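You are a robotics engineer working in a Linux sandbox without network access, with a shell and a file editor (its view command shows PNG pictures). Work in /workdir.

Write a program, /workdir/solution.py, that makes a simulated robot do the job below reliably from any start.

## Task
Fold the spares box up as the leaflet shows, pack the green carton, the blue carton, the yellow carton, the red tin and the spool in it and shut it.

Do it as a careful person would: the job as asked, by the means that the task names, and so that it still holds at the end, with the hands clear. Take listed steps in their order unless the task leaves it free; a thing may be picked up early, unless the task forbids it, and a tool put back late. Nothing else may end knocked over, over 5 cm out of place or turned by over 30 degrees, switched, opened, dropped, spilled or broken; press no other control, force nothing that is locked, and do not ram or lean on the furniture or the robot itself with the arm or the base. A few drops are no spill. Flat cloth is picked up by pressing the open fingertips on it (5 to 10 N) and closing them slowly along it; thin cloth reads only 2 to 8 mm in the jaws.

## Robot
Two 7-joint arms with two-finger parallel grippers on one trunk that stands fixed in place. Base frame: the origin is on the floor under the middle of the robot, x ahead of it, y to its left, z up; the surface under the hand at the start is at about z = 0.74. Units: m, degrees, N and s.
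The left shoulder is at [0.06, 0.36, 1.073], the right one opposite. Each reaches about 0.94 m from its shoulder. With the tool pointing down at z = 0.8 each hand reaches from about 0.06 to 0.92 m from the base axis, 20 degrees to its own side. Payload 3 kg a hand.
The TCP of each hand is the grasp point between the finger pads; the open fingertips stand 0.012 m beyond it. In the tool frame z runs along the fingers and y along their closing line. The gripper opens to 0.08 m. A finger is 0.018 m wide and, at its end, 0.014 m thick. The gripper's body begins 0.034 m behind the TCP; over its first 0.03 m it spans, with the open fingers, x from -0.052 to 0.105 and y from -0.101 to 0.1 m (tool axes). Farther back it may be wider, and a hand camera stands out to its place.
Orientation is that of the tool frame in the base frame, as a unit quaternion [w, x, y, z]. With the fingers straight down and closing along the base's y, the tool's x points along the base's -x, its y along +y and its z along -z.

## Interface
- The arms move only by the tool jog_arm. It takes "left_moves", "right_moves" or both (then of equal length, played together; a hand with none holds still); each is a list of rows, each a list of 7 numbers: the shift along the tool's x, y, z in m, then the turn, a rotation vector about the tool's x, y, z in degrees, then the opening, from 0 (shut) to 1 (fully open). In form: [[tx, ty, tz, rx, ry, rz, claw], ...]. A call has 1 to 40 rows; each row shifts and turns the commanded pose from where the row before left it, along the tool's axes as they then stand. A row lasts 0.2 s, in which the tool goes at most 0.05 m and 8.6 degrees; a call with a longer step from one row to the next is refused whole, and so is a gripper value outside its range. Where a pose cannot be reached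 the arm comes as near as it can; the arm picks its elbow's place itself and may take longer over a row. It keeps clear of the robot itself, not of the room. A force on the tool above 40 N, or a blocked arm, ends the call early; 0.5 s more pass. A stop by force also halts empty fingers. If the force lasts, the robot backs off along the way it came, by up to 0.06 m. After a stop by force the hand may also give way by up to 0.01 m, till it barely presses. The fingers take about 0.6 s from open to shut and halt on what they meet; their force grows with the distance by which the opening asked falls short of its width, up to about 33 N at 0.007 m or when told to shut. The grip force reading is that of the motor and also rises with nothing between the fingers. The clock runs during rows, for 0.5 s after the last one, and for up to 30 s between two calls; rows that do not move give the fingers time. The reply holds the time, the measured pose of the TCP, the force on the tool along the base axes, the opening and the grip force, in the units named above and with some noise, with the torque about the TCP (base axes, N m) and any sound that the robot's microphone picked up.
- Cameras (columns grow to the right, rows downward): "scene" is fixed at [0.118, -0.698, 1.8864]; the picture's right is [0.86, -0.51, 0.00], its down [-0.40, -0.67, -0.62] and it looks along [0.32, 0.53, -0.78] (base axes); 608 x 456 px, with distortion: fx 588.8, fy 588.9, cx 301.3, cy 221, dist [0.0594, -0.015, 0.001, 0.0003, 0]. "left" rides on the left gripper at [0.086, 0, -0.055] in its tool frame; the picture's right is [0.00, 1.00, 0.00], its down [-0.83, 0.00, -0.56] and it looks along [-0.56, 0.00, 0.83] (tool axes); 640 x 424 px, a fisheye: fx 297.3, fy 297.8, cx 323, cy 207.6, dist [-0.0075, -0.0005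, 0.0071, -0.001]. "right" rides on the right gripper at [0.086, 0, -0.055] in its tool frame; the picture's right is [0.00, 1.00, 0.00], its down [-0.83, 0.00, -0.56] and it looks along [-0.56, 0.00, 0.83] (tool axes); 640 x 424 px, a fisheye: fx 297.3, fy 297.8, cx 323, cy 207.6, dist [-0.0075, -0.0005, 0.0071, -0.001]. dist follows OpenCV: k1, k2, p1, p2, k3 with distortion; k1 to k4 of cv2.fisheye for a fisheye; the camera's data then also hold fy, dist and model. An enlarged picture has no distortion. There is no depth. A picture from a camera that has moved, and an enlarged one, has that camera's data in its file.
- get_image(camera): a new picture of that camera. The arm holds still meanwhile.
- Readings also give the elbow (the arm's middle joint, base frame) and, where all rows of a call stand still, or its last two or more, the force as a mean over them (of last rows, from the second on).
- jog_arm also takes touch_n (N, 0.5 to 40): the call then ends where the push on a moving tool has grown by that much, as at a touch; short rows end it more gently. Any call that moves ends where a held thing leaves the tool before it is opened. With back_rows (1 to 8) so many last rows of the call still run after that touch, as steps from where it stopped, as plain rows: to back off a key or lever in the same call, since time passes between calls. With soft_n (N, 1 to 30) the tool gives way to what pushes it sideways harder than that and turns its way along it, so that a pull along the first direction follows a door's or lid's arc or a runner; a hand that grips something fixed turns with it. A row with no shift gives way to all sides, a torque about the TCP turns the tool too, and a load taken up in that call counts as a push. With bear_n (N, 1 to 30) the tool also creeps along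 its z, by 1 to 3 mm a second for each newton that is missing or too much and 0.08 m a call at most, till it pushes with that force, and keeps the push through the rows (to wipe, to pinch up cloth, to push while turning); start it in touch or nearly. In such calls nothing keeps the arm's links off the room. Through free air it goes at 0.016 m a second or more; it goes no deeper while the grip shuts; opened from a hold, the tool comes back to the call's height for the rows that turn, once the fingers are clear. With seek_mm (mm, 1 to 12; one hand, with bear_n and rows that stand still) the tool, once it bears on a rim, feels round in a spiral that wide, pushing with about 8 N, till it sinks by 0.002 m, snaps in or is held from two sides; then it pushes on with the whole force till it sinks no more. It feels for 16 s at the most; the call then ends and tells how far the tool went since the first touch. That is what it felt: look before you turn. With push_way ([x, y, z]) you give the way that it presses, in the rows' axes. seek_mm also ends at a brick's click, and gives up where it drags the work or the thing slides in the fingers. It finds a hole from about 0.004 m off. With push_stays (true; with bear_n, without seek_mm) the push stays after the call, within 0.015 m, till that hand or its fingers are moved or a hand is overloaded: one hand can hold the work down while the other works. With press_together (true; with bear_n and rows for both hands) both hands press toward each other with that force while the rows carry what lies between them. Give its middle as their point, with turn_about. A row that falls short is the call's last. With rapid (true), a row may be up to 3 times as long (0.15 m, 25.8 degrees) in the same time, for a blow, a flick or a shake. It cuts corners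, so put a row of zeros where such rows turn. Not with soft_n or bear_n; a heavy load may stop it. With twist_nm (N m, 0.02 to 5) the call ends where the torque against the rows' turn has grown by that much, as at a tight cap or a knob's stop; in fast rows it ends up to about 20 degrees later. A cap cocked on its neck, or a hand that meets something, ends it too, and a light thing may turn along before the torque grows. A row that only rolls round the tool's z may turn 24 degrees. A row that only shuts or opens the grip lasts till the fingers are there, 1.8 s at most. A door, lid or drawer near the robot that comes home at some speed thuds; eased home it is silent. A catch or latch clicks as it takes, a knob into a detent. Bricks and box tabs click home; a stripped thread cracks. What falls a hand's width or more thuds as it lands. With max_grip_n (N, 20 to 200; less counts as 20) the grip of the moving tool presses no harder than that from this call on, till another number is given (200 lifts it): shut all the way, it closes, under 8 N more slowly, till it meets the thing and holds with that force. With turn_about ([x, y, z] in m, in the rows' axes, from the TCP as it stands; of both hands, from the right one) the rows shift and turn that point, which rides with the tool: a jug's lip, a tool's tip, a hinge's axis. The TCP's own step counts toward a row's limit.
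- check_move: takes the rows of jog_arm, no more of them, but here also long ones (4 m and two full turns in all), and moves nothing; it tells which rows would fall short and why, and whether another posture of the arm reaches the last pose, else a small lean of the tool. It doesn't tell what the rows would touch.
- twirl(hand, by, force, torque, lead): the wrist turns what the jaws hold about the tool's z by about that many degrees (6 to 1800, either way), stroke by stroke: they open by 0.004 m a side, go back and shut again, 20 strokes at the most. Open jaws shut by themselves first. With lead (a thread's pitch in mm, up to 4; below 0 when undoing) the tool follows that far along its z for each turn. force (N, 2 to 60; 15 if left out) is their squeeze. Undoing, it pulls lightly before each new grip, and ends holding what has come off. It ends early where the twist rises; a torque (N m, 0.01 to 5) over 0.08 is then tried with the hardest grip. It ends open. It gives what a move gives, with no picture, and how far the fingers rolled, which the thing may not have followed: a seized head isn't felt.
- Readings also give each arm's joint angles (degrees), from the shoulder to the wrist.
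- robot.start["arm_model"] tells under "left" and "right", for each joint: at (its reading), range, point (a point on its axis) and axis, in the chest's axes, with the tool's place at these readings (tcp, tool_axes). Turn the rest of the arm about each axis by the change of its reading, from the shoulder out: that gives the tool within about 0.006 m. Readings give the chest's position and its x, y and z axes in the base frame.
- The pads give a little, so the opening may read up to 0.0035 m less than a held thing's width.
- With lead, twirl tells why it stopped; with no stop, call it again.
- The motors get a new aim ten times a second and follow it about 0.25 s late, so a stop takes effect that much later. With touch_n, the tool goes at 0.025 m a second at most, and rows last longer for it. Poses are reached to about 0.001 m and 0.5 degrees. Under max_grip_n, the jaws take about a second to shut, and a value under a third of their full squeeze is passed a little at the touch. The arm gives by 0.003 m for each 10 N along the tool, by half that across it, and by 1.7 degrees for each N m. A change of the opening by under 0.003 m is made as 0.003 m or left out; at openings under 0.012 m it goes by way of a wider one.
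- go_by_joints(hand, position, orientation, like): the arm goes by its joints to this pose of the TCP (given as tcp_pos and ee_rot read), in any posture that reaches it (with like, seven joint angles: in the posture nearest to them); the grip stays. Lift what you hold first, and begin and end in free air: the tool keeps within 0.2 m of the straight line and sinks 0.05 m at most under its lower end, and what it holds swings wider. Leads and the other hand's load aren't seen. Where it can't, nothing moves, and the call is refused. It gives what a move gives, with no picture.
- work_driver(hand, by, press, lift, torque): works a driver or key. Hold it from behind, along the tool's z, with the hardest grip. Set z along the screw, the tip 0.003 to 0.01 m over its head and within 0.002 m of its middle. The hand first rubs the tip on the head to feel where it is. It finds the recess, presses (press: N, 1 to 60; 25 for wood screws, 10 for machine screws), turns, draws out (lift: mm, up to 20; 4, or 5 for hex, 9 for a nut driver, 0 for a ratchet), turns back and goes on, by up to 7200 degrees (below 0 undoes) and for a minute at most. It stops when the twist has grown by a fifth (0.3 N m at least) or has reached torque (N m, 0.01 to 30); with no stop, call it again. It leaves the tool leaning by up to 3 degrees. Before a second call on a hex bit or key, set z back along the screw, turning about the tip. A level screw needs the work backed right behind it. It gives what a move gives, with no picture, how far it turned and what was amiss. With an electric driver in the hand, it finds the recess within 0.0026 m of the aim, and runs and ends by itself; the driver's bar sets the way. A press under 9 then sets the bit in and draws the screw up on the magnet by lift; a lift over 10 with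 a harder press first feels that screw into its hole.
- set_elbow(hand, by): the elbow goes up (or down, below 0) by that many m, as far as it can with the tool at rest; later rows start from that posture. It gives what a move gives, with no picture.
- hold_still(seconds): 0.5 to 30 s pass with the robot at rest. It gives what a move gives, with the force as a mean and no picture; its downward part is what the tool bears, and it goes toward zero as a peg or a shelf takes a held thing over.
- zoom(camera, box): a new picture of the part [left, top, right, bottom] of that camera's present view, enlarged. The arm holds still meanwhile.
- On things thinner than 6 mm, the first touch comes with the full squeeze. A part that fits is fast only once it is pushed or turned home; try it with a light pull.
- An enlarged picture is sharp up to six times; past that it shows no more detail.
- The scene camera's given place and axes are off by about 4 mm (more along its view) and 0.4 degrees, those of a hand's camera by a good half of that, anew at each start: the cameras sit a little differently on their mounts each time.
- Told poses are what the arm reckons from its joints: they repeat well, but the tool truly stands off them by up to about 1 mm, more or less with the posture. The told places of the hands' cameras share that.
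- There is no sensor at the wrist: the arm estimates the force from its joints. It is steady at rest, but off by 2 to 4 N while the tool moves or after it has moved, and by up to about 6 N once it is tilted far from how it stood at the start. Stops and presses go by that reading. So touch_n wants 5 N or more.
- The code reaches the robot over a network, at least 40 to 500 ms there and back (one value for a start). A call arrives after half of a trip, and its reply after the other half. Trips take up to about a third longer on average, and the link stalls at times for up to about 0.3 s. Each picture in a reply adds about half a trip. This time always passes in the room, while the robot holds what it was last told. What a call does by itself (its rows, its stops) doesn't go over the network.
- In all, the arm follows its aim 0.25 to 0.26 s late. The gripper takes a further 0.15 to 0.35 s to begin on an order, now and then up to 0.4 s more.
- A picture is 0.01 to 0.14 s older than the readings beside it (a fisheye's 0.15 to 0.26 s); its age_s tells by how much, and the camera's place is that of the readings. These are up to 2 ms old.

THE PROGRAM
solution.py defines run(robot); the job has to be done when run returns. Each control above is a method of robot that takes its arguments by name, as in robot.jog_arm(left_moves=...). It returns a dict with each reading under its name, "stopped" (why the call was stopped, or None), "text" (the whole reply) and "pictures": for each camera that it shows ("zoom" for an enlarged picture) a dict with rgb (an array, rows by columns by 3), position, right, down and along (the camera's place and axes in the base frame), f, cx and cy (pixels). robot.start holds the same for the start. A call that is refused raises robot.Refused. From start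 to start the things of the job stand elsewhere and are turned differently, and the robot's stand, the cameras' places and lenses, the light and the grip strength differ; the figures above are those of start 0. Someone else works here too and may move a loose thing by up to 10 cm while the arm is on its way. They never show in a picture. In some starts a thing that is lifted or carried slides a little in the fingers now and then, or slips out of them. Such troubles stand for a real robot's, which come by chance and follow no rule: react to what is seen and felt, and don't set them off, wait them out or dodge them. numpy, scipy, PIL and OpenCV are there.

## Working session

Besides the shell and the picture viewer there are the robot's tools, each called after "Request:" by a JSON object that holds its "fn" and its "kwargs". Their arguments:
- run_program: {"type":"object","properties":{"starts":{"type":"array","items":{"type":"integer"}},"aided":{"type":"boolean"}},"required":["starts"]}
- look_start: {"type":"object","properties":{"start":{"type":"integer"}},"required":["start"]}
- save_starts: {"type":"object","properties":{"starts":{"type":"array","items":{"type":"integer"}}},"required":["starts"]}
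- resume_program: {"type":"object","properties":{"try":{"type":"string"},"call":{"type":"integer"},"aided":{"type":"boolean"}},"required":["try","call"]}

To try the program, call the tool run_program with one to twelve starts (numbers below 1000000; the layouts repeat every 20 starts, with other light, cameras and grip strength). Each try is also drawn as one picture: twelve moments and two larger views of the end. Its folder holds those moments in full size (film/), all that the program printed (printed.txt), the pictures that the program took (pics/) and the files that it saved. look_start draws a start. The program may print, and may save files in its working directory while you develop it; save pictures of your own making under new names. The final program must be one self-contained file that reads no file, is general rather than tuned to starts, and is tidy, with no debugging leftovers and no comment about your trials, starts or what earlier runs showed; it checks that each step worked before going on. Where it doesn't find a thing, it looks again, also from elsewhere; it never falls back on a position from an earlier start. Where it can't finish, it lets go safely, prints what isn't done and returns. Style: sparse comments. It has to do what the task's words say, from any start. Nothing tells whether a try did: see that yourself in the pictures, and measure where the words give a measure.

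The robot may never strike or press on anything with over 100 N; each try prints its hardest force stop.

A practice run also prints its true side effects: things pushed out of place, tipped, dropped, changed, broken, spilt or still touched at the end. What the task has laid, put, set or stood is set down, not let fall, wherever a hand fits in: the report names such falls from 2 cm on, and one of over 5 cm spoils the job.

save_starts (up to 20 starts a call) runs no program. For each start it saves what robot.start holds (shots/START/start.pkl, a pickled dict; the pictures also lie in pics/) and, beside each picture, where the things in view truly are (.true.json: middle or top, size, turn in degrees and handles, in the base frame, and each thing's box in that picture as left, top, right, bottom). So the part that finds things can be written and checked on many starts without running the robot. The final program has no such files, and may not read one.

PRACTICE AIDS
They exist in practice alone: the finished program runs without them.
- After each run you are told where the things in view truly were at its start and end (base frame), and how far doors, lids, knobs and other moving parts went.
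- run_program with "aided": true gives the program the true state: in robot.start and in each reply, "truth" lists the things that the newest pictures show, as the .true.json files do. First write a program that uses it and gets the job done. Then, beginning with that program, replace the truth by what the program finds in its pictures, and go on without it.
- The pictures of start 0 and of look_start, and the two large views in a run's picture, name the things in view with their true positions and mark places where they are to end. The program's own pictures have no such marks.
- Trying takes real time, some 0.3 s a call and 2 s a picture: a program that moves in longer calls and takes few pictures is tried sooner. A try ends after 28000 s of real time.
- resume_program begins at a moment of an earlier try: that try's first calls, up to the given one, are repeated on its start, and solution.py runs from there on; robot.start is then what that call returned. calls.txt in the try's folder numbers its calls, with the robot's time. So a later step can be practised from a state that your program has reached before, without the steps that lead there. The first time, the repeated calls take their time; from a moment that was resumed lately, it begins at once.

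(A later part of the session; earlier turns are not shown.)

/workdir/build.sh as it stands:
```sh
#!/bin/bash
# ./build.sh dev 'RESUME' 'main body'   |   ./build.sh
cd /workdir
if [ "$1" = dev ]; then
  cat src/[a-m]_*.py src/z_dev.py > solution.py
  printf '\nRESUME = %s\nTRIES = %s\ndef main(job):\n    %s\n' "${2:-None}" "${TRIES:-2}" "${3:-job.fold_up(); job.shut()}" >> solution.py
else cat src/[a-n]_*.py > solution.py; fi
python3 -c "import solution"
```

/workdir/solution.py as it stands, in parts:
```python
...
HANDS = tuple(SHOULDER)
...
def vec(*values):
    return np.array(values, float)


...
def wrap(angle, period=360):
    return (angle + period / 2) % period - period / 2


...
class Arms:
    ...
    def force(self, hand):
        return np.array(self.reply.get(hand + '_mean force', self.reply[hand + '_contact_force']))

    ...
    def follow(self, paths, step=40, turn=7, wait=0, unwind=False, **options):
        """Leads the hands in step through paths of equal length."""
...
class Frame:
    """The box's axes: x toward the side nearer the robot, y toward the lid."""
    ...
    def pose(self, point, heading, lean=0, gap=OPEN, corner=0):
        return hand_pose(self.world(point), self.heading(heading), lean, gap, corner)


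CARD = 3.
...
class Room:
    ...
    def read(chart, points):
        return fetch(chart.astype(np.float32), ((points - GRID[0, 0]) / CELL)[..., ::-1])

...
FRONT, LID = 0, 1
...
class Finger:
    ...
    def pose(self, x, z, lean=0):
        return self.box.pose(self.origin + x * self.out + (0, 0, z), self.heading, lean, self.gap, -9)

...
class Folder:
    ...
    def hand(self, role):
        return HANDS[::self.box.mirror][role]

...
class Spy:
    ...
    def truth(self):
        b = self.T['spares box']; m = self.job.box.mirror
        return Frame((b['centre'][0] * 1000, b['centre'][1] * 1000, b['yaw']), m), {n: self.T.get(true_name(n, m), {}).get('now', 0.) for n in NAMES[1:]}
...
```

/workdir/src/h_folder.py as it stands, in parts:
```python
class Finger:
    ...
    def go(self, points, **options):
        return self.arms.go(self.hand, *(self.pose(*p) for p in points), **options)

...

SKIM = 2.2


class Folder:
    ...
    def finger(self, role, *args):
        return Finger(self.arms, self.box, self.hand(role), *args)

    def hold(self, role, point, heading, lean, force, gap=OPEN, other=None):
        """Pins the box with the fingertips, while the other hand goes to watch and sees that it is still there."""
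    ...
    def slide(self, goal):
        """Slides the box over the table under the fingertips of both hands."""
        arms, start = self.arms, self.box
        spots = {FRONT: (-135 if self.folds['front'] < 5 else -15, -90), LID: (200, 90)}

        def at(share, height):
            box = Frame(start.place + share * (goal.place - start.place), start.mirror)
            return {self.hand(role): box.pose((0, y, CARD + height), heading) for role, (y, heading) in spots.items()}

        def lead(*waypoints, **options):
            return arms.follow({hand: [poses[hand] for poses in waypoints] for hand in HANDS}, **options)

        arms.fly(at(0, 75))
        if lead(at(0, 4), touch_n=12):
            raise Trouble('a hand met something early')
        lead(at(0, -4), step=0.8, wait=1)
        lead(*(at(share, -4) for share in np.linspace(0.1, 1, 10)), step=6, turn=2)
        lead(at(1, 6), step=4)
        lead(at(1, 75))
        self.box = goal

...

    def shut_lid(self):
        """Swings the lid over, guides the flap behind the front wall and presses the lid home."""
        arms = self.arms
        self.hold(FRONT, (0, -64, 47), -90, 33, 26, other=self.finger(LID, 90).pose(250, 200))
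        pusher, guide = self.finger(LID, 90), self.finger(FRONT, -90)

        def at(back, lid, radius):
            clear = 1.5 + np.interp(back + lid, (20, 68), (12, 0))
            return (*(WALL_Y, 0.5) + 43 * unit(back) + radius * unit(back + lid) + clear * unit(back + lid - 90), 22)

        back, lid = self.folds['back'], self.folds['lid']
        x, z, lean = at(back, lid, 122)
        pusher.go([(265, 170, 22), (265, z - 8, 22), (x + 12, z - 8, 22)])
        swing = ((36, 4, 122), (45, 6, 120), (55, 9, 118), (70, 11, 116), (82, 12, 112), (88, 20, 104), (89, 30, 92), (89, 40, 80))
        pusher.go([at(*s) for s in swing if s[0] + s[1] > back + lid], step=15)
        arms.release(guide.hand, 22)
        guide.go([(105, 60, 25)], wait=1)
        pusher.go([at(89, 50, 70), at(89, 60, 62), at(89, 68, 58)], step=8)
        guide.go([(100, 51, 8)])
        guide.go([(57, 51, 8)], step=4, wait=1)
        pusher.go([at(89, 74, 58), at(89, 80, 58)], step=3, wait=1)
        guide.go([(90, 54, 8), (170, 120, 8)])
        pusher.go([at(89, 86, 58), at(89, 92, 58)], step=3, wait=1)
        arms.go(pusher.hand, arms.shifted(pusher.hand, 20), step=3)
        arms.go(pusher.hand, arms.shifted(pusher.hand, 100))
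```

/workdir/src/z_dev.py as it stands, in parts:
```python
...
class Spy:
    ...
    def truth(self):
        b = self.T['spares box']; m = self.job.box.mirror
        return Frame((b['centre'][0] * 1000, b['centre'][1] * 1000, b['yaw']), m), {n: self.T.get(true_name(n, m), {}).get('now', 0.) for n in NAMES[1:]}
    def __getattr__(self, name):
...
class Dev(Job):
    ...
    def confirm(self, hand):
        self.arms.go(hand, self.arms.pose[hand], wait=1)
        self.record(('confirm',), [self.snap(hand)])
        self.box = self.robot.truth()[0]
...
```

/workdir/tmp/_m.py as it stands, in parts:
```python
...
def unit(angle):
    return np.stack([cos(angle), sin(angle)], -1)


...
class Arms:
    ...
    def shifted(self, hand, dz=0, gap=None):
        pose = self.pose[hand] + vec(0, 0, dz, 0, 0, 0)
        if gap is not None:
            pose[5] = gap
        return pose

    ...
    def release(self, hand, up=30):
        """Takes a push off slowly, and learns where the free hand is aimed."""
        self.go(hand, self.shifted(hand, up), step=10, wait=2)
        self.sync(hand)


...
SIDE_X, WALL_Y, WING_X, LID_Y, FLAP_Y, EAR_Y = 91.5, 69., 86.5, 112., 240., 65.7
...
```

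```bash
cd /workdir; T=runs/053_start57/trace.txt; sed -n '1,6p' $T | cut -c1-220; echo; awk '$1>=272 && $1<=277' $T | cut -c1-220; echo; awk '$1>=427' $T | cut -c1-260
```

```text
21 t51 jog fly:144<slide:815 l[0.1,-134.7,89.9] e[0.1,0.3,-0.1] F[1,2,-1] g80 r[-0.8,199.6,89.8] e[-0.8,-0.4,-0.2] F[1,1,2] g80 | box[0,0,0]
22 t55 jog lead:813<slide:816 l[0.2,-134.7,18.8] e[0.2,0.3,-0.2] F[0,2,-1] g80 r[-0.4,199.8,18.4] e[-0.4,-0.2,-0.6] F[-1,1,3] g80 | box[0,0,0]
23 t58 jog lead:813<slide:818 l[-0.1,-134.8,15.7] e[-0.1,0.2,4.7] F[2,-2,9] g80 r[-0.9,199.9,15.4] e[-0.9,-0.1,4.4] F[3,2,12] g80 | box[0,0,0]
24 t64 jog lead:813<slide:819 l[-80.0,-100.2,15.8] e[-1.4,-0.9,4.8] F[3,-3,11] g79 r[156.0,139.4,15.4] e[-2.3,1.9,4.4] F[-3,6,12] g80 | box[6,1,-29]
25 t66 jog lead:813<slide:820 l[-79.9,-99.1,21.2] e[-1.2,0.3,0.2] F[2,1,-1] g80 r[157.8,137.8,20.5] e[-0.5,0.3,-0.5] F[0,1,0] g80 | box[7,1,-29]
26 t66 jog lead:813<slide:821 l[-79.4,-99.2,89.2] e[-0.7,0.2,-0.8] F[1,1,-1] g80 r[158.2,137.6,88.9] e[0.0,0.1,-1.1] F[-1,1,0] g80 | box[7,1,-29]

272 t494 jog fly:144<slide:815 l[-0.4,-15.0,89.9] e[-0.4,0.0,-0.1] F[-1,2,-1] g80 r[0.7,200.1,89.7] e[0.7,0.1,-0.3] F[1,0,0] g80 | box[0,0,0]
273 t497 jog lead:813<slide:816 l[-0.3,-15.4,19.1] e[-0.3,-0.4,0.1] F[0,2,0] g80 r[1.1,199.6,18.7] e[1.1,-0.4,-0.3] F[1,0,2] g80 | box[0,0,0]
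274 t500 jog lead:813<slide:818 l[-0.3,-15.5,15.8] e[-0.3,-0.5,4.8] F[1,-1,8] g80 r[0.9,199.9,15.3] e[0.9,-0.1,4.3] F[3,4,10] g80 | box[0,0,0]
275 t503 jog lead:813<slide:819 l[-27.4,-18.4,15.7] e[0.2,0.7,4.7] F[6,1,10] g80 r[12.1,191.2,15.4] e[-1.2,-0.7,4.4] F[-4,1,10] g80 | box[-8,-5,-5]
276 t504 jog lead:813<slide:820 l[-27.9,-19.2,21.3] e[-0.3,-0.0,0.3] F[-1,2,0] g80 r[14.4,191.5,21.2] e[1.1,-0.4,0.2] F[2,0,-1] g80 | box[-8,-5,-5]
277 t505 jog lead:813<slide:821 l[-27.6,-19.4,90.2] e[0.0,-0.3,0.2] F[-1,0,-1] g80 r[14.3,191.7,90.6] e[0.9,-0.1,0.6] F[-1,1,-1] g80 | box[-8,-5,-5]

427 t0 get watch:1007<look:1126
428 t747 jog fly:144<hold:789 l[-1.0,-62.4,137.4] e[-1.0,0.6,0.4] F[-2,1,0] g80 r[-0.1,258.8,212.1] e[-0.1,-0.2,-0.9] F[0,0,-1] g80 | box[0,0,0]
429 t750 jog hold:790<shut_lid:956 l[-0.8,-62.9,66.4] e[-0.8,0.1,0.4] F[-2,1,-1] g80 | box[0,0,0]
430 t753 jog hold:792<shut_lid:956 l[-0.6,-62.6,61.7] e[-0.6,0.3,0.7] F[-1,1,0] g80 | box[0,0,0]
431 t754 jog press:158<hold:793 l[-1.3,-62.7,60.5] e[-1.3,0.2,-0.5] F[4,3,21] g79 | top=91 inn=88 box[0,-1,-1] tilt1
432 t756 jog confirm:1129<hold:797 r[-0.2,258.6,212.0] e[-0.2,-0.4,-1.0] F[1,0,-1] g80 | box[0,-1,-1]
433 t0 get confirm:1130<hold:797
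434 t759 jog shut_lid:965<act2:1136 r[-0.3,221.7,103.8] e[-0.3,-0.8,-1.1] F[1,1,2] g80 | top=94 inn=85 box[0,0,0]
435 t763 jog shut_lid:967<act2:1136 r[-0.6,33.3,114.6] e[-0.6,-0.2,-0.8] F[-2,1,4] g80 | bac=91 lid=38 box[0,0,0]
436 t765 jog release:164<shut_lid:968 l[-0.2,-62.5,71.5] e[0.4,-0.7,-11.0] F[-1,1,-2] g80 | lid=35 box[-0,-7,0]
437 t766 jog shut_lid:969<act2:1136 l[-0.1,-118.2,68.6] e[-0.1,0.0,0.5] F[-1,2,-1] g80 | box[0,-8,0]
438 t768 jog shut_lid:970<act2:1136 r[-1.0,29.0,76.4] e[-1.0,-0.8,0.1] F[-1,1,3] g80 | lid=63 nbe=90 fbe=90 box[-0,-9,0]
439 t770 jog shut_lid:971<act2:1136 l[0.3,-111.3,62.8] e[0.3,-0.7,0.2] F[-2,3,-1] g80 | box[-0,-9,0]
440 t773 jog shut_lid:972<act2:1136 l[0.3,-73.3,62.9] e[0.3,-5.8,0.3] F[-1,-10,-2] g80 | lid=59 fla=92 box[-0,-9,0]
441 t775 jog shut_lid:973<act2:1136 r[-1.9,26.9,71.5] e[-1.9,1.0,6.7] F[1,9,19] g80 | lid=68 fla=115 box[-1,-9,0]
442 t778 jog shut_lid:974<act2:1136 l[-0.6,-180.0,132.5] e[-0.6,0.6,0.9] F[-2,1,-1] g80 | lid=82 fla=59 box[-1,-10,0]
443 t780 jog shut_lid:975<act2:1136 r[-1.5,23.7,62.2] e[-1.5,-0.9,9.5] F[2,5,23] g80 | lid=86 box[-1,-10,0]
444 t782 jog shut_lid:976<act2:1136 r[-1.1,24.4,71.6] e[-1.1,-0.2,-1.1] F[-1,1,0] g80 | bac=89 lid=71 fla=48 box[-1,-13,0]
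445 t783 jog shut_lid:977<act2:1136 r[-0.3,23.2,171.8] e[-0.3,-1.3,-0.9] F[1,1,1] g80 | bac=53 lid=50 box[1,-54,0]
446 t786 jog fly:144<watch:1007 l[-0.9,-54.2,252.5] e[-0.9,0.8,0.5] F[-2,1,-1] g80 r[-0.7,193.6,250.9] e[-0.7,-1.4,-1.1] F[-1,0,-1] g80 | lid=48 box[1,-54,0]
447 t0 get watch:1007<look:1126
448 t0 get watch:1007<look:1126
449 t790 jog fly:144<hold:789 l[-0.4,-62.2,137.0] e[-0.4,0.8,0.0] F[-1,0,-1] g80 r[-0.2,258.0,212.3] e[-0.2,-1.0,-0.7] F[1,1,0] g80 | box[0,0,0]
450 t793 jog hold:790<shut_lid:956 l[0.5,-62.3,66.7] e[0.5,0.7,0.7] F[-1,1,-1] g80 | nbe=87 box[0,0,0]
451 t796 jog hold:792<shut_lid:956 l[0.4,-62.5,61.5] e[0.4,0.5,0.5] F[-1,1,0] g80 | box[0,0,0]
452 t797 jog press:158<hold:793 l[0.2,-62.8,60.7] e[0.2,0.2,-0.3] F[6,2,21] g80 | box[0,0,0]
453 t799 jog confirm:1129<hold:797 r[0.6,258.3,212.8] e[0.6,-0.7,-0.2] F[1,1,0] g80 | bac=52 box[0,0,0]
454 t0 get confirm:1130<hold:797
455 t802 jog shut_lid:965<act2:1136 r[0.1,96.6,153.9] e[0.1,-0.6,-1.7] F[-1,-1,0] g80 | box[-1,-0,0] tilt1
456 t804 jog shut_lid:967<act2:1136 r[-1.3,34.9,130.1] e[-1.3,1.5,14.7] F[4,17,32] g79 | lid=63 nw=89 fw=89 box[-1,-0,0]
457 t806 jog release:164<shut_lid:968 l[0.3,-62.8,70.2] e[0.1,0.0,-12.5] F[-1,1,-2] g80 | lid=62 nw=86 fw=86 box[-2,-1,0]
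458 t808 jog shut_lid:969<act2:1136 l[-0.5,-118.0,68.7] e[-0.5,0.3,0.6] F[-1,2,-2] g80 | box[-1,-2,0]
459 t809 jog shut_lid:970<act2:1136 r[-2.8,28.2,120.0] e[-2.8,-1.6,43.7] F[-1,1,3] g80 | box[-2,-5,0] STOP stopped in row 5 (right hand): the force on the tool passed its limit at 52 N (the readings are from after the stop); the commanded pose is now the me
460 t811 jog release:164<withdraw:1047 l[-0.9,-117.9,93.9] e[-0.2,0.7,0.3] F[1,3,-2] g80 | bac=72 box[-2,-5,0]
461 t812 jog withdraw:1048<step:1042 l[-0.1,-118.6,154.0] e[0.8,-0.7,0.1] F[-2,1,-1] g80 | nbe=89 fs=91 box[-2,-6,0]
462 t814 jog release:164<withdraw:1047 r[-2.7,29.3,143.6] e[0.0,1.1,-1.4] F[-1,0,0] g80 | bac=61 lid=54 fbe=88 box[-2,-32,0]
463 t815 jog withdraw:1048<step:1042 r[-2.8,29.6,203.7] e[-0.0,0.3,0.1] F[-2,1,0] g80 | lid=48 box[-2,-33,0]
464 t818 jog fly:144<watch:1007 l[0.3,-55.6,251.9] e[0.3,-0.6,-0.1] F[0,1,-1] g80 r[-0.1,194.4,252.6] e[-0.1,-0.6,0.6] F[1,0,-1] g80 | box[-2,-33,0]
465 t0 get watch:1007<look:1126
466 t0 get watch:1007<look:1126
```

```bash
cd /workdir; cat old/exp_close2.py | head -70; sed -n 1,40p runs/048*/printed.txt | cut -c1-220
```

```text
def u(a): return V(np.cos(np.radians(a)), np.sin(np.radians(a)))
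def run(robot):
    g = Rig(robot); g.frame_from_truth()
    P, H = 'right', 'left'
    f = Flap(g, P, 90, 69, 172.5); f.dz = 1.1
    def at(a, b, r):
        p = V(69, 1.5) + 43 * u(a) + r * u(a + b) + (1.5 + np.interp(a + b, [20, 68], [12, 0])) * u(a + b - 90)
        return p[0], p[1] - 1.1, 22
    R = g.tool(-90, -90, 8)
    g.cmd[H] = (g.pos(H), g.rot(H)); g.say('22', P, H)
    g.go(left=[g.tip((0, -100, 52), R, (-9, 0, 12))])
    for y in (-80, -70, -63, -57):
        g.go(left=[g.tip((0, y, 52), R, (-9, 0, 12))], step=0.004, wait=1); g.say(y, P, H)
    for b in (74, 80):
        f.go([at(89, b, 58)], step=0.003, wait=1); g.say(b, P, H)
    g.go(left=[g.tip((0, -90, 55), R, (-9, 0, 12)), g.tip((0, -170, 120), R, (-9, 0, 12))]); g.say('away', P)
    f.go([at(89, 86, 58), at(89, 93, 58)], step=0.003, wait=1); g.say(93, P)
    x, z, l = at(89, 91, 58)
    f.go([(x, z + 20, l)], step=0.003); g.say('up', P)
    f.go([(x, z + 120, l)]); fly(g, P, V(0.5, -0.1, 1.0), g.tool(90))
    g.shot('c3', at=(0, 0, 60), size=0.15); g.say('end')
    for i in range(2):
        g.take(robot.hold_still(seconds=30)); g.say('later')
22 t=476 | r [0.1, 30.7, 76.4] e[0.0, 0.0, 0.0] F[-1.3, 1.1, 4.0] | l [0.2, -116.3, 56.1] e[0.0, 0.0, 0.0] F[0.1, 2.7, -0.2] | lid=67 fl=44 bw=90 Rw=87 box[0, 0, 1] y155 t0
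-80 t=479 | r [-0.1, 31.2, 76.0] e[-0.2, 0.5, -0.4] F[0.5, 0.5, 2.0] | l [0.1, -89.8, 63.5] e[0.1, 0.8, 0.9] F[0.4, 0.6, -0.7] | lid=67 fl=44 bw=91 Rw=87 box[0, 0, 1] y155 t0
-70 t=480 | r [-0.1, 32.3, 78.5] e[-0.3, 1.5, 2.1] F[1.2, 6.4, 7.1] | l [-0.1, -82.3, 61.8] e[-0.1, -1.7, -0.8] F[-0.1, -4.8, -2.0] | lid=64 fl=62 bw=91 Rw=87 box[0, 0, 1] y155 t0
-63 t=481 | r [-0.4, 32.9, 80.1] e[-0.6, 2.2, 3.7] F[2.6, 8.7, 11.6] | l [-0.5, -76.6, 61.5] e[-0.5, -3.0, -1.1] F[-0.5, -6.0, -2.8] | lid=62 fl=73 bw=91 Rw=87 box[-1, 0, 1] y155 t0
-57 t=483 | r [-0.7, 32.3, 78.3] e[-0.9, 1.6, 1.9] F[-0.2, 5.1, 9.1] | l [0.1, -67.6, 62.1] e[0.1, -0.0, -0.5] F[-0.6, -3.3, -1.9] | lid=64 fl=96 bw=91 Rw=87 box[-1, 0, 1] y155 t0
74 t=484 | r [-1.1, 28.5, 75.1] e[-1.1, 0.9, 4.5] F[-1.3, 5.8, 13.6] | l [0.5, -67.6, 61.6] e[0.5, -0.0, -1.0] F[-0.3, -3.1, -1.5] | fl=104 lid=68 bw=91 Rw=87 box[-1, -3, 1] y155 t0
80 t=485 | r [-0.7, 27.5, 67.2] e[-0.7, 1.5, 2.4] F[-0.8, 4.6, 10.6] | l [0.1, -68.6, 62.6] e[0.1, -1.0, -0.0] F[-0.4, -4.7, -1.0] | fl=105 lid=82 bw=89 Rw=87 box[-1, -3, 1] y155 t0
away t=487 | r [-0.4, 26.9, 65.6] e[-0.4, 0.9, 0.8] F[-0.1, 3.1, 6.1] | lid=85 bw=89 fl=93 Rw=87 box[-1, -3, 1] y155 t0
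93 t=489 | r [-0.6, 24.8, 59.3] e[-0.6, 0.2, 7.6] F[1.9, 5.6, 21.4] | lid=92 bw=91 fl=88 Rw=88 box[-1, -4, 1] y155 t0
up t=491 | r [-0.8, 25.3, 73.4] e[-0.8, 0.8, -0.3] F[-0.5, -0.2, -0.9] | lid=93 bw=90 fl=87 Rw=88 box[-1, -3, 1] y155 t0
end t=494 | fl=87 lid=93 Rw=88 box[-1, -3, 1] y155 t0
later t=525 | fl=87 lid=93 Rw=88 box[-1, -3, 1] y155 t0
later t=556 | fl=87 lid=93 Rw=88 box[-1, -3, 1] y155 t0
```

```bash
cd /workdir
cat > tmp/x_drag.py <<'E'

def xdrag(job):
    arms = job.arms
    for depth, step, d in ((4, 1.5, (0, 0, -10)), (4, 20, (0, 0, -10)), (1.5, 6, (0, 0, -10)), (9, 6, (0, 0, -10)),
                           (4, 1.5, (-25, 0, 0)), (4, 20, (25, 0, 0)), (1.5, 6, (-25, 0, 0)), (9, 6, (25, 0, 0)), (4, 6, (0, 25, 0)), (4, 0.6, (0, -15, 0))):
        start = job.robot.truth()[0]; job.box = start
        def at(share, height):
            box = Frame(start.place + share * vec(*d), start.mirror)
            return {job.hand(role): box.pose((0, y, CARD + height), heading) for role, (y, heading) in {FRONT: (-135, -90), LID: (200, 90)}.items()}
        def lead(*w, **o): return arms.follow({h: [p[h] for p in w] for h in HANDS}, **o)
        lead(at(0, 5)); lead(at(0, -depth), step=0.8, wait=1)
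        f0 = [arms.force(h).round().tolist() for h in HANDS]
        lead(at(1, -depth), step=step, turn=8)
        f1 = [arms.force(h).round().tolist() for h in HANDS]
        lead(at(1, 6), step=4)
        got = job.robot.truth()[0].place - start.place; got[2] = wrap(got[2])
        print(depth, step, d, got.round(1).tolist(), f0, f1)
E
./build.sh dev '("052_start57",20)' 'xdrag(job)'; cat tmp/x_drag.py >> solution.py
```

```text
(no output)
```

Request:
{"fn": "resume_program", "kwargs": {"try": "052_start57", "call": 20, "aided": true}}

```text
start 57: the program crashed; ended at 66 s after 7 calls; force stops 1, the hardest at 40 N; side effects: spares inner is still touched; spares lid is still touched; picture: runs/054_start57/film.png
truly, at the start (base frame, m): spares box middle [0.598, 0.043, 0.741], turned -152.0 degrees; green carton middle [0.48, 0.426, 0.757], turned 83.0 degrees; spares box inside top [0.599, 0.042, 0.743], turned -152.0 degrees; blue carton middle [0.559, 0.416, 0.757], turned 83.0 degrees; yellow carton middle [0.634, 0.406, 0.756], turned 83.0 degrees; red tin middle [0.521, -0.347, 0.755], turned -3.0 degrees; spool middle [0.516, -0.447, 0.756], turned -3.0 degrees; grey spares tray middle [0.555, 0.416, 0.747], turned 83.0 degrees; spares box lid middle [0.681, -0.113, 0.741], turned to -0.0 degrees (shut 90.0, open 0.0); spares box right lid wing middle [0.591, -0.163, 0.741], turned to 0.0 degrees (shut 90.0, open 0.0); spares box lid flap middle [0.718, -0.184, 0.741], turned to 0.0 degrees (shut 90.0, open 0.0); spares box back wall middle [0.64, -0.037, 0.741], turned to -0.0 degrees (shut 90.0, open 0.0); spares box right back ear middle [0.54, -0.089, 0.741], turned to 0.0 degrees (shut 90.0, open 0.0); spares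 box left lid wing middle [0.773, -0.067, 0.741], turned to 0.0 degrees (shut 90.0, open 0.0); spares box inner wall middle [0.532, 0.167, 0.741], turned to -0.0 degrees (shut 90.0, open 0.0); spares box left front ear middle [0.654, 0.178, 0.741], turned to -0.0 degrees (shut 90.0, open 0.0)
truly, at the end (base frame, m): spares box middle [0.595, 0.051, 0.742], turned -169.0 degrees; green carton middle [0.48, 0.426, 0.757], turned 83.0 degrees; spares box inside top [0.595, 0.05, 0.743], turned -169.0 degrees; blue carton middle [0.559, 0.416, 0.757], turned 83.0 degrees; yellow carton middle [0.634, 0.406, 0.756], turned 83.0 degrees; red tin middle [0.521, -0.347, 0.755], turned -3.0 degrees; spool middle [0.516, -0.447, 0.756], turned -3.0 degrees; spares box inner wall middle [0.568, 0.189, 0.741], turned to 0.1 degrees (shut 90.0, open 0.0); spares box wall top middle [0.572, 0.165, 0.742], turned to -0.1 degrees (shut 90.0, open 0.0); spares box lid middle [0.629, -0.122, 0.741], turned to 0.0 degrees (shut 90.0, open 0.0); spares box front wall middle [0.577, 0.14, 0.742], turned to -0.0 degrees (shut 90.0, open 0.0); spares box lid flap middle [0.645, -0.201, 0.742], turned to 0.2 degrees (shut 90.0, open 0.0); spares box right lid wing middle [0.529, -0.144, 0.742], turned to 0.2 degrees (shut 90.0, open 0.0); spares box back wall middle [0.613, -0.038, 0.742], turned to -0.0 degrees (shut 90.0, open 0.0); spares box left lid wing middle [0.731, -0.104, 0.742], turned to 0.3 degrees (shut 90.0, open 0.0); spares box left front ear middle [0.688, 0.164, 0.742], turned to 0.0 degrees (shut 90.0, open 0.0)
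truly, parts that move: spares box lid turns from 90 (shut) to 0 (open) degrees: -0 at the start, -0 to -0 on the way, 0 at the end; spares box right lid wing turns from 90 (shut) to 0 (open) degrees: 0 at the start, 0 to 0.2 on the way, 0.2 at the end; spares box lid flap turns from 90 (shut) to 0 (open) degrees: 0 at the start, 0 to 0.2 on the way, 0.2 at the end; spares box back wall turns from 90 (shut) to 0 (open) degrees: -0 at the start, -0 to -0 on the way, -0 at the end; spares box right back ear turns from 90 (shut) to 0 (open) degrees: 0 at the start, 0 to 0.1 on the way, 0.1 at the end; spares box left lid wing turns from 90 (shut) to 0 (open) degrees: 0 at the start, 0 to 0.3 on the way, 0.3 at the end; spares box inner wall turns from 90 (shut) to 0 (open) degrees: -0 at the start, -0 to 0.3 on the way, 0.1 at the end; spares box left front ear turns from 90 (shut) to 0 (open) degrees: -0 at the start, -0 to -0 on the way, 0 at the end
4 1.5 (0, 0, -10) [2.0, 0.0, -8.0] [[-5.0, -1.0, 13.0], [-2.0, -3.0, 10.0]] [[-6.0, -2.0, 11.0], [5.0, 0.0, 10.0]]
Traceback (most recent call last):
  File "solution.py", line 1152, in run
    main(job)
    ~~~~^^^^^
  File "solution.py", line 1159, in main
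    xdrag(job)
    ~~~~~^^^^^
  File "solution.py", line 1172, in xdrag
    lead(at(1, -depth), step=step, turn=8)
    ~~~~^^^^^^^^^^^^^^^^^^^^^^^^^^^^^^^^^^
  File "solution.py", line 1169, in lead
    def lead(*w, **o): return arms.follow({h: [p[h] for p in w] for h in HANDS}, **o)
                              ~~~~~~~~~~~^^^^^^^^^^^^^^^^^^^^^^^^^^^^^^^^^^^^^^^^^^^^
  File "solution.py", line 132, in follow
    return self.jog(rows, **options)
           ~~~~~~~~^^^^^^^^^^^^^^^^^
  File "solution.py", line 113, in jog
    raise Trouble(stopped or 'a pose was out of reach')
<run_path>.Trouble: stopped in row 2 (left hand): the force on the tool passed its limit at 40 N (the readings are from after the stop); the commanded pose is now the measured one
```

```bash
cd /workdir; python3 - <<'E'
s=open('tmp/x_drag.py').read()
a=s.index('for depth, step, d in'); b=s.index('        start = job')
s=s[:a]+'''for depth, step, d in ((1.5, 1.5, (0, 0, -8)), (9, 1.5, (0, 0, -8)), (1.5, 4, (0, 0, -8)), (9, 4, (0, 0, -8)), (4, 0.7, (0, 0, -8)),
                           (4, 1.5, (-25, 0, 0)), (1.5, 3, (25, 0, 0)), (9, 3, (-25, 0, 0)), (4, 3, (0, 25, 0))):
'''+s[b:]
open('tmp/x_drag.py','w').write(s)
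E
./build.sh dev '("052_start57",20)' 'xdrag(job)'; cat tmp/x_drag.py >> solution.py
```

```text
(no output)
```

Request:
{"fn": "resume_program", "kwargs": {"try": "052_start57", "call": 20, "aided": true}}

```text
start 57: the program ran to its end; ended at 134 s after 36 calls; force stops 0; side effects: none; picture: runs/055_start57/film.png
truly, at the start (base frame, m): spares box middle [0.598, 0.043, 0.741], turned -152.0 degrees; green carton middle [0.48, 0.426, 0.757], turned 83.0 degrees; spares box inside top [0.599, 0.042, 0.743], turned -152.0 degrees; blue carton middle [0.559, 0.416, 0.757], turned 83.0 degrees; yellow carton middle [0.634, 0.406, 0.756], turned 83.0 degrees; red tin middle [0.521, -0.347, 0.755], turned -3.0 degrees; spool middle [0.516, -0.447, 0.756], turned -3.0 degrees; grey spares tray middle [0.555, 0.416, 0.747], turned 83.0 degrees; spares box lid middle [0.681, -0.113, 0.741], turned to -0.0 degrees (shut 90.0, open 0.0); spares box right lid wing middle [0.591, -0.163, 0.741], turned to 0.0 degrees (shut 90.0, open 0.0); spares box lid flap middle [0.718, -0.184, 0.741], turned to 0.0 degrees (shut 90.0, open 0.0); spares box back wall middle [0.64, -0.037, 0.741], turned to -0.0 degrees (shut 90.0, open 0.0); spares box right back ear middle [0.54, -0.089, 0.741], turned to 0.0 degrees (shut 90.0, open 0.0); spares box left lid wing middle [0.773, -0.067, 0.741], turned to 0.0 degrees (shut 90.0, open 0.0); spares box inner wall middle [0.532, 0.167, 0.741], turned to -0.0 degrees (shut 90.0, open 0.0); spares box left front ear middle [0.654, 0.178, 0.741], turned to -0.0 degrees (shut 90.0, open 0.0)
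truly, at the end (base frame, m): spares box middle [0.578, 0.076, 0.742], turned 173.0 degrees; green carton middle [0.48, 0.426, 0.757], turned 83.0 degrees; spares box inside top [0.578, 0.074, 0.743], turned 173.0 degrees; blue carton middle [0.559, 0.416, 0.757], turned 83.0 degrees; yellow carton middle [0.634, 0.406, 0.756], turned 83.0 degrees; red tin middle [0.521, -0.347, 0.755], turned -3.0 degrees; spool middle [0.516, -0.447, 0.756], turned -3.0 degrees; spares box inner wall middle [0.597, 0.215, 0.742], turned to 0.1 degrees (shut 90.0, open 0.0); spares box wall top middle [0.593, 0.19, 0.742], turned to -0.0 degrees (shut 90.0, open 0.0); spares box lid middle [0.556, -0.099, 0.741], turned to 0.0 degrees (shut 90.0, open 0.0); spares box front wall middle [0.59, 0.166, 0.742], turned to -0.0 degrees (shut 90.0, open 0.0); spares box lid flap middle [0.545, -0.179, 0.742], turned to 0.4 degrees (shut 90.0, open 0.0); spares box right lid wing middle [0.453, -0.088, 0.742], turned to 0.3 degrees (shut 90.0, open 0.0); spares box left lid wing middle [0.658, -0.115, 0.742], turned to 0.2 degrees (shut 90.0, open 0.0); spares box back wall middle [0.567, -0.014, 0.741], turned to 0.0 degrees (shut 90.0, open 0.0); spares box right front ear middle [0.478, 0.182, 0.742], turned to 0.0 degrees (shut 90.0, open 0.0)
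truly, parts that move: spares box lid turns from 90 (shut) to 0 (open) degrees: -0 at the start, -0 to -0 on the way, 0 at the end; spares box right lid wing turns from 90 (shut) to 0 (open) degrees: 0 at the start, 0 to 0.3 on the way, 0.3 at the end; spares box lid flap turns from 90 (shut) to 0 (open) degrees: 0 at the start, 0 to 0.4 on the way, 0.4 at the end; spares box back wall turns from 90 (shut) to 0 (open) degrees: -0 at the start, -0 to -0 on the way, 0 at the end; spares box right back ear turns from 90 (shut) to 0 (open) degrees: 0 at the start, 0 to 0.1 on the way, 0.1 at the end; spares box left lid wing turns from 90 (shut) to 0 (open) degrees: 0 at the start, 0 to 0.2 on the way, 0.2 at the end; spares box inner wall turns from 90 (shut) to 0 (open) degrees: -0 at the start, -0 to 0.5 on the way, 0.1 at the end; spares box left front ear turns from 90 (shut) to 0 (open) degrees: -0 at the start, -0 to -0 on the way, 0 at the end
1.5 1.5 (0, 0, -8) [3.0, 0.0, -5.0] [[-2.0, -2.0, 5.0], [-1.0, -1.0, 5.0]] [[-3.0, -2.0, 4.0], [2.0, 1.0, 3.0]]
9 1.5 (0, 0, -8) [1.0, 0.0, -7.0] [[-6.0, 2.0, 21.0], [-9.0, -3.0, 21.0]] [[-9.0, -1.0, 20.0], [8.0, -0.0, 16.0]]
1.5 4 (0, 0, -8) [2.0, 0.0, -5.0] [[2.0, -2.0, 4.0], [-1.0, -1.0, 8.0]] [[-2.0, -1.0, 3.0], [-1.0, -1.0, 7.0]]
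9 4 (0, 0, -8) [2.0, 1.0, -6.0] [[-7.0, 2.0, 19.0], [-7.0, -3.0, 20.0]] [[-8.0, -2.0, 18.0], [6.0, -5.0, 16.0]]
4 0.7 (0, 0, -8) [1.0, 0.0, -7.0] [[-4.0, 1.0, 10.0], [-4.0, -2.0, 12.0]] [[-7.0, -1.0, 11.0], [4.0, -1.0, 8.0]]
4 1.5 (-25, 0, 0) [-22.0, 0.0, 0.0] [[-4.0, -0.0, 10.0], [-2.0, -4.0, 11.0]] [[4.0, -2.0, 8.0], [5.0, -2.0, 12.0]]
1.5 3 (25, 0, 0) [22.0, 0.0, 0.0] [[-2.0, -1.0, 5.0], [-1.0, -2.0, 8.0]] [[-2.0, -1.0, 6.0], [-2.0, -1.0, 8.0]]
9 3 (-25, 0, 0) [-22.0, 0.0, 0.0] [[-7.0, 3.0, 21.0], [-7.0, -5.0, 23.0]] [[9.0, 1.0, 19.0], [9.0, -3.0, 22.0]]
4 3 (0, 25, 0) [1.0, 24.0, 0.0] [[-5.0, 0.0, 12.0], [-5.0, -3.0, 16.0]] [[0.0, -6.0, 11.0], [2.0, -8.0, 12.0]]
```

```bash
cd /workdir
python3 - <<'E'
s=open('src/h_folder.py').read()
s=s.replace('''            box = Frame(start.place + share * (goal.place - start.place), start.mirror)
''','''            box = Frame(start.place + share * (goal.place - start.place) * SLIP, start.mirror)
''').replace("lead(at(0, -4), step=0.8, wait=1)","lead(at(0, -5.5), step=0.8, wait=1)").replace(
"lead(*(at(share, -4) for share in np.linspace(0.1, 1, 10)), step=6, turn=2)","lead(*(at(share, -5.5) for share in np.linspace(0.1, 1, 10)), step=2.5)").replace("SKIM = 2.2\n","SKIM = 2.2\nSLIP = (1.1, 1.1, 1.2)\n")
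a=s.index('    def shut_lid(self):')
s=s[:a]+'''    def lid_point(self, back, lid):
        """Where a finger pushes the lid from behind."""
        radius = np.interp(back + lid, (50, 94, 108, 150), (122, 112, 104, 62))
        clear = 1.5 + np.interp(back + lid, (20, 68), (12, 0))
        return (*(WALL_Y, 0.5) + 43 * unit(back) + radius * unit(back + lid) + clear * unit(back + lid - 90), 22)

    def shut_lid(self):
        """Swings the lid over, guides the flap behind the front wall and presses the lid home."""
        arms, at = self.arms, self.lid_point
        pusher, guide = self.finger(LID, 90), self.finger(FRONT, -90)
        self.hold(FRONT, (0, -66, 46), -90, 45, 24, other=pusher.pose(250, 200))
        back, lid = self.folds['back'], self.folds['lid']
        x, z, lean = at(back, lid)
        pusher, guide = self.finger(LID, 90), self.finger(FRONT, -90)
        pusher.go([(x + 45, 190, lean), (x + 45, z - 8, lean), (x + 12, z - 8, lean)])
        totals = np.linspace(back + lid - 6, 135, 9)
        backs = np.minimum(back + 0.85 * (totals - back - lid), 89)
        pusher.go(map(at, backs, totals - backs), step=15)
        arms.release(guide.hand, 20)
        guide.go([(100, 65, 45), (120, 110, 20)])
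        pusher.go([at(89, 56), at(89, 66)], step=8)
        self.confirm(guide.hand)
        pusher, guide = self.finger(LID, 90), self.finger(FRONT, -90)
        guide.go([(105, 68, 8), (92, 68, 8)])
        guide.go([(70, 57, 8), (57.5, 49, 8)], step=4, wait=1)
        pusher.go([at(89, 76), at(89, 88)], step=3, wait=1)
        guide.go([(63, 49, 8)], step=0.7)
        guide.go([(90, 54, 8), (170, 120, 8)])
        pusher.go([at(89, 93)], step=3, wait=1)
        arms.go(pusher.hand, arms.shifted(pusher.hand, 20), step=3)
        arms.go(pusher.hand, arms.shifted(pusher.hand, 100))
'''
open('src/h_folder.py','w').write(s)
E
TRIES=1 ./build.sh dev '("053_start57",427)' 'job.shut()'
```

```text
(no output)
```

Request:
{"fn": "resume_program", "kwargs": {"try": "053_start57", "call": 427, "aided": true}}

```text
start 57: the program crashed; ended at 772 s after 17 calls; force stops 1, the hardest at 40 N; side effects: none; picture: runs/056_start57/film.png
truly, at the start (base frame, m): spares box middle [0.598, 0.043, 0.741], turned -152.0 degrees; green carton middle [0.48, 0.426, 0.757], turned 83.0 degrees; spares box inside top [0.599, 0.042, 0.743], turned -152.0 degrees; blue carton middle [0.559, 0.416, 0.757], turned 83.0 degrees; yellow carton middle [0.634, 0.406, 0.756], turned 83.0 degrees; red tin middle [0.521, -0.347, 0.755], turned -3.0 degrees; spool middle [0.516, -0.447, 0.756], turned -3.0 degrees; grey spares tray middle [0.555, 0.416, 0.747], turned 83.0 degrees; spares box lid middle [0.681, -0.113, 0.741], turned to -0.0 degrees (shut 90.0, open 0.0); spares box right lid wing middle [0.591, -0.163, 0.741], turned to 0.0 degrees (shut 90.0, open 0.0); spares box lid flap middle [0.718, -0.184, 0.741], turned to 0.0 degrees (shut 90.0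, open 0.0); spares box back wall middle [0.64, -0.037, 0.741], turned to -0.0 degrees (shut 90.0, open 0.0); spares box right back ear middle [0.54, -0.089, 0.741], turned to 0.0 degrees (shut 90.0, open 0.0); spares box left lid wing middle [0.773, -0.067, 0.741], turned to 0.0 degrees (shut 90.0, open 0.0); spares box inner wall middle [0.532, 0.167, 0.741], turned to -0.0 degrees (shut 90.0, open 0.0); spares box left front ear middle [0.654, 0.178, 0.741], turned to -0.0 degrees (shut 90.0, open 0.0)
truly, at the end (base frame, m): spares box middle [0.588, 0.05, 0.741], turned 156.0 degrees; green carton middle [0.48, 0.426, 0.757], turned 83.0 degrees; spares box inside top [0.588, 0.049, 0.743], turned 156.0 degrees; blue carton middle [0.559, 0.416, 0.757], turned 83.0 degrees; yellow carton middle [0.634, 0.406, 0.756], turned 83.0 degrees; red tin middle [0.521, -0.347, 0.755], turned -3.0 degrees; spool middle [0.516, -0.447, 0.756], turned -3.0 degrees; spares box lid flap middle [0.505, -0.134, 0.864], turned to 56.1 degrees (shut 90.0, open 0.0); spares box lid middle [0.525, -0.09, 0.806], turned to 6.2 degrees (shut 90.0, open 0.0); spares box right lid wing middle [0.448, -0.047, 0.82], turned to 86.9 degrees (shut 90.0, open 0.0); spares box left lid wing middle [0.609, -0.119, 0.82], turned to 85.9 degrees (shut 90.0, open 0.0); spares box wall top middle [0.616, 0.11, 0.785], turned to 89.8 degrees (shut 90.0, open 0.0); spares box inner wall middle [0.614, 0.107, 0.763], turned to 89.3 degrees (shut 90.0, open 0.0); spares box front wall middle [0.617, 0.113, 0.763], turned to 89.3 degrees (shut 90.0, open 0.0); spares box right side middle [0.505, 0.088, 0.763], turned to 89.1 degrees (shut 90.0, open 0.0); spares box left side middle [0.672, 0.012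, 0.763], turned to 89.1 degrees (shut 90.0, open 0.0)
truly, parts that move: spares box lid turns from 90 (shut) to 0 (open) degrees: -0 at the start, -0 to 18.2 on the way, 6.2 at the end; spares box right lid wing turns from 90 (shut) to 0 (open) degrees: 0 at the start, 0 to 167.2 on the way, 86.9 at the end; spares box lid flap turns from 90 (shut) to 0 (open) degrees: 0 at the start, 0 to 113 on the way, 56.1 at the end; spares box back wall turns from 90 (shut) to 0 (open) degrees: -0 at the start, -0.7 to 36.6 on the way, 36.4 at the end; spares box right back ear turns from 90 (shut) to 0 (open) degrees: 0 at the start, -26.9 to 159.5 on the way, 84.3 at the end; spares box left lid wing turns from 90 (shut) to 0 (open) degrees: 0 at the start, 0 to 165.9 on the way, 85.9 at the end; spares box inner wall turns from 90 (shut) to 0 (open) degrees: -0 at the start, -0 to 108.4 on the way, 89.3 at the end; spares box left front ear turns from 90 (shut) to 0 (open) degrees: -0 at the start, -19.3 to 159.7 on the way, 89.5 at the end
shut the lid: stopped in row 10 (right hand): the force on the tool passed its limit at 40 N (the readings are from after the stop); the commanded pose is now the measured one
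Traceback (most recent call last):
  File "solution.py", line 1159, in run
    main(job)
    ~~~~^^^^^
  File "solution.py", line 1166, in main
    job.shut()
    ~~~~~~~~^^
  File "solution.py", line 1078, in shut
    self.step('shut the lid', (-90, 70, 240), lambda: self.folds['lid'] > 85, self.shut_lid, 2)
    ~~~~~~~~~^^^^^^^^^^^^^^^^^^^^^^^^^^^^^^^^^^^^^^^^^^^^^^^^^^^^^^^^^^^^^^^^^^^^^^^^^^^^^^^^^^
  File "solution.py", line 1145, in step
    Job.step(self, what, stance, done, act2, min(tries, TRIES))
    ~~~~~~~~^^^^^^^^^^^^^^^^^^^^^^^^^^^^^^^^^^^^^^^^^^^^^^^^^^^
  File "solution.py", line 1050, in step
    raise Trouble(f'could not {what}')
<run_path>.Trouble: could not shut the lid
```

```bash
cd /workdir; cut -c1-230 runs/056_start57/trace.txt | grep -v ' get '
```

```text
428 t746 jog fly:144<watch:1014 l[-1.1,-56.0,252.3] e[-1.1,-1.0,0.3] F[-1,2,-1] g80 r[0.1,194.8,251.2] e[0.1,-0.2,-0.8] F[0,0,0] g80 | fro=89 top=89 inn=90 lid=7 fla=56 nfe=90 nw=87 ffe=90 fw=86 box[0,0,0]
431 t750 jog fly:144<hold:790 l[-0.8,-68.3,136.0] e[-0.8,-0.2,0.2] F[0,1,-1] g80 r[-0.7,258.0,212.6] e[-0.7,-1.0,-0.4] F[0,0,0] g80 | ns=89 fs=89 fbe=84 box[0,0,0]
432 t754 jog hold:791<shut_lid:964 l[-0.7,-68.2,65.1] e[-0.7,-0.1,0.3] F[-1,0,-2] g80 | nbe=84 box[0,0,0]
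433 t756 jog hold:793<shut_lid:964 l[-0.8,-68.3,61.4] e[-0.8,-0.2,1.6] F[-1,0,2] g80 | box[0,0,0]
434 t757 jog press:158<hold:794 l[-0.9,-68.7,61.0] e[-0.9,-0.6,1.2] F[5,0,22] g80 | box[0,0,0]
435 t759 jog confirm:1136<hold:798 r[-0.4,257.8,212.2] e[-0.4,-1.2,-0.8] F[0,-1,0] g80 | box[0,0,0]
437 t762 jog shut_lid:968<act2:1143 r[-0.5,292.2,14.8] e[-0.5,32.6,12.3] F[2,-2,2] g80 | box[-1,-1,0] STOP stopped in row 10 (right hand): the force on the tool passed its limit at 40 N (the readings are from after the stop); the 
438 t764 jog release:164<withdraw:1054 l[-1.4,-68.9,85.6] e[0.2,0.1,-0.7] F[-2,0,-2] g80 | box[-1,-1,0]
439 t765 jog withdraw:1055<step:1049 l[-1.5,-68.7,145.7] e[-0.1,0.2,0.1] F[-1,0,-1] g80 | box[-1,-1,0]
440 t767 jog release:164<withdraw:1054 r[-0.8,292.1,40.0] e[-0.3,-0.0,0.2] F[-1,1,0] g80 | box[-1,-1,0]
441 t768 jog withdraw:1055<step:1049 r[-1.3,292.3,100.1] e[-0.5,0.2,0.1] F[1,0,-2] g80 | box[-1,-1,0]
442 t772 jog fly:144<watch:1014 l[-0.5,-55.0,252.2] e[-0.5,0.0,0.2] F[-1,1,-1] g80 r[0.8,194.8,251.7] e[0.8,-0.2,-0.3] F[1,2,-1] g80 | box[-1,-1,0]
```

```bash
cd /workdir; sed -i "s/self.T.get(true_name(n, m), {}).get('now', 0.) for n/self.T.get(true_name(n, m), {}).get('now', self.job.folds[n]) for n/" src/z_dev.py
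TRIES=1 ./build.sh dev '("053_start57",427)' 'job.shut()'
```

```text
(no output)
```

Request:
{"fn": "resume_program", "kwargs": {"try": "053_start57", "call": 427, "aided": true}}

```text
start 57: the program crashed; ended at 777 s after 19 calls; force stops 1, the hardest at 40 N; side effects: none; picture: runs/057_start57/film.png
truly, at the start (base frame, m): spares box middle [0.598, 0.043, 0.741], turned -152.0 degrees; green carton middle [0.48, 0.426, 0.757], turned 83.0 degrees; spares box inside top [0.599, 0.042, 0.743], turned -152.0 degrees; blue carton middle [0.559, 0.416, 0.757], turned 83.0 degrees; yellow carton middle [0.634, 0.406, 0.756], turned 83.0 degrees; red tin middle [0.521, -0.347, 0.755], turned -3.0 degrees; spool middle [0.516, -0.447, 0.756], turned -3.0 degrees; grey spares tray middle [0.555, 0.416, 0.747], turned 83.0 degrees; spares box lid middle [0.681, -0.113, 0.741], turned to -0.0 degrees (shut 90.0, open 0.0); spares box right lid wing middle [0.591, -0.163, 0.741], turned to 0.0 degrees (shut 90.0, open 0.0); spares box lid flap middle [0.718, -0.184, 0.741], turned to 0.0 degrees (shut 90.0, open 0.0); spares box back wall middle [0.64, -0.037, 0.741], turned to -0.0 degrees (shut 90.0, open 0.0); spares box right back ear middle [0.54, -0.089, 0.741], turned to 0.0 degrees (shut 90.0, open 0.0); spares box left lid wing middle [0.773, -0.067, 0.741], turned to 0.0 degrees (shut 90.0, open 0.0); spares box inner wall middle [0.532, 0.167, 0.741], turned to -0.0 degrees (shut 90.0, open 0.0); spares box left front ear middle [0.654, 0.178, 0.741], turned to -0.0 degrees (shut 90.0, open 0.0)
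truly, at the end (base frame, m): spares box middle [0.63, 0.141, 0.741], turned 156.0 degrees; green carton middle [0.48, 0.426, 0.757], turned 83.0 degrees; spares box inside top [0.629, 0.14, 0.743], turned 156.0 degrees; blue carton middle [0.559, 0.416, 0.757], turned 83.0 degrees; yellow carton middle [0.634, 0.406, 0.756], turned 83.0 degrees; red tin middle [0.521, -0.347, 0.755], turned -3.0 degrees; spool middle [0.516, -0.447, 0.756], turned -3.0 degrees; spares box lid flap middle [0.572, 0.013, 0.906], turned to 48.8 degrees (shut 90.0, open 0.0); spares box lid middle [0.579, 0.029, 0.832], turned to 20.7 degrees (shut 90.0, open 0.0); spares box right lid wing middle [0.505, 0.077, 0.841], turned to 86.9 degrees (shut 90.0, open 0.0); spares box left lid wing middle [0.665, 0.005, 0.841], turned to 85.9 degrees (shut 90.0, open 0.0); spares box wall top middle [0.657, 0.202, 0.785], turned to 90.1 degrees (shut 90.0, open 0.0); spares box back wall middle [0.595, 0.065, 0.757], turned to 46.7 degrees (shut 90.0, open 0.0); spares box right back ear middle [0.54, 0.107, 0.763], turned to 85.5 degrees (shut 90.0, open 0.0); spares box left back ear middle [0.664, 0.052, 0.763], turned to 85.5 degrees (shut 90.0, open 0.0); spares box right side middle [0.546, 0.179, 0.763], turned to 89.1 degrees (shut 90.0, open 0.0)
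truly, parts that move: spares box lid turns from 90 (shut) to 0 (open) degrees: -0 at the start, -0 to 44.4 on the way, 20.7 at the end; spares box right lid wing turns from 90 (shut) to 0 (open) degrees: 0 at the start, 0 to 86.9 on the way, 86.9 at the end; spares box lid flap turns from 90 (shut) to 0 (open) degrees: 0 at the start, 0 to 56.1 on the way, 48.8 at the end; spares box back wall turns from 90 (shut) to 0 (open) degrees: -0 at the start, -0 to 90.6 on the way, 46.7 at the end; spares box right back ear turns from 90 (shut) to 0 (open) degrees: 0 at the start, 0 to 90 on the way, 85.5 at the end; spares box left lid wing turns from 90 (shut) to 0 (open) degrees: 0 at the start, 0 to 85.9 on the way, 85.9 at the end; spares box inner wall turns from 90 (shut) to 0 (open) degrees: -0 at the start, -0 to 89.8 on the way, 89 at the end; spares box left front ear turns from 90 (shut) to 0 (open) degrees: -0 at the start, -0 to -0 on the way, -0 at the end
shut the lid: stopped in row 2 (left hand): the force on the tool passed its limit at 40 N (the readings are from after the stop); the commanded pose is now the measured one
Traceback (most recent call last):
  File "solution.py", line 1159, in run
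    main(job)
    ~~~~^^^^^
  File "solution.py", line 1166, in main
    job.shut()
    ~~~~~~~~^^
  File "solution.py", line 1078, in shut
    self.step('shut the lid', (-90, 70, 240), lambda: self.folds['lid'] > 85, self.shut_lid, 2)
    ~~~~~~~~~^^^^^^^^^^^^^^^^^^^^^^^^^^^^^^^^^^^^^^^^^^^^^^^^^^^^^^^^^^^^^^^^^^^^^^^^^^^^^^^^^^
  File "solution.py", line 1145, in step
    Job.step(self, what, stance, done, act2, min(tries, TRIES))
    ~~~~~~~~^^^^^^^^^^^^^^^^^^^^^^^^^^^^^^^^^^^^^^^^^^^^^^^^^^^
  File "solution.py", line 1050, in step
    raise Trouble(f'could not {what}')
<run_path>.Trouble: could not shut the lid
```

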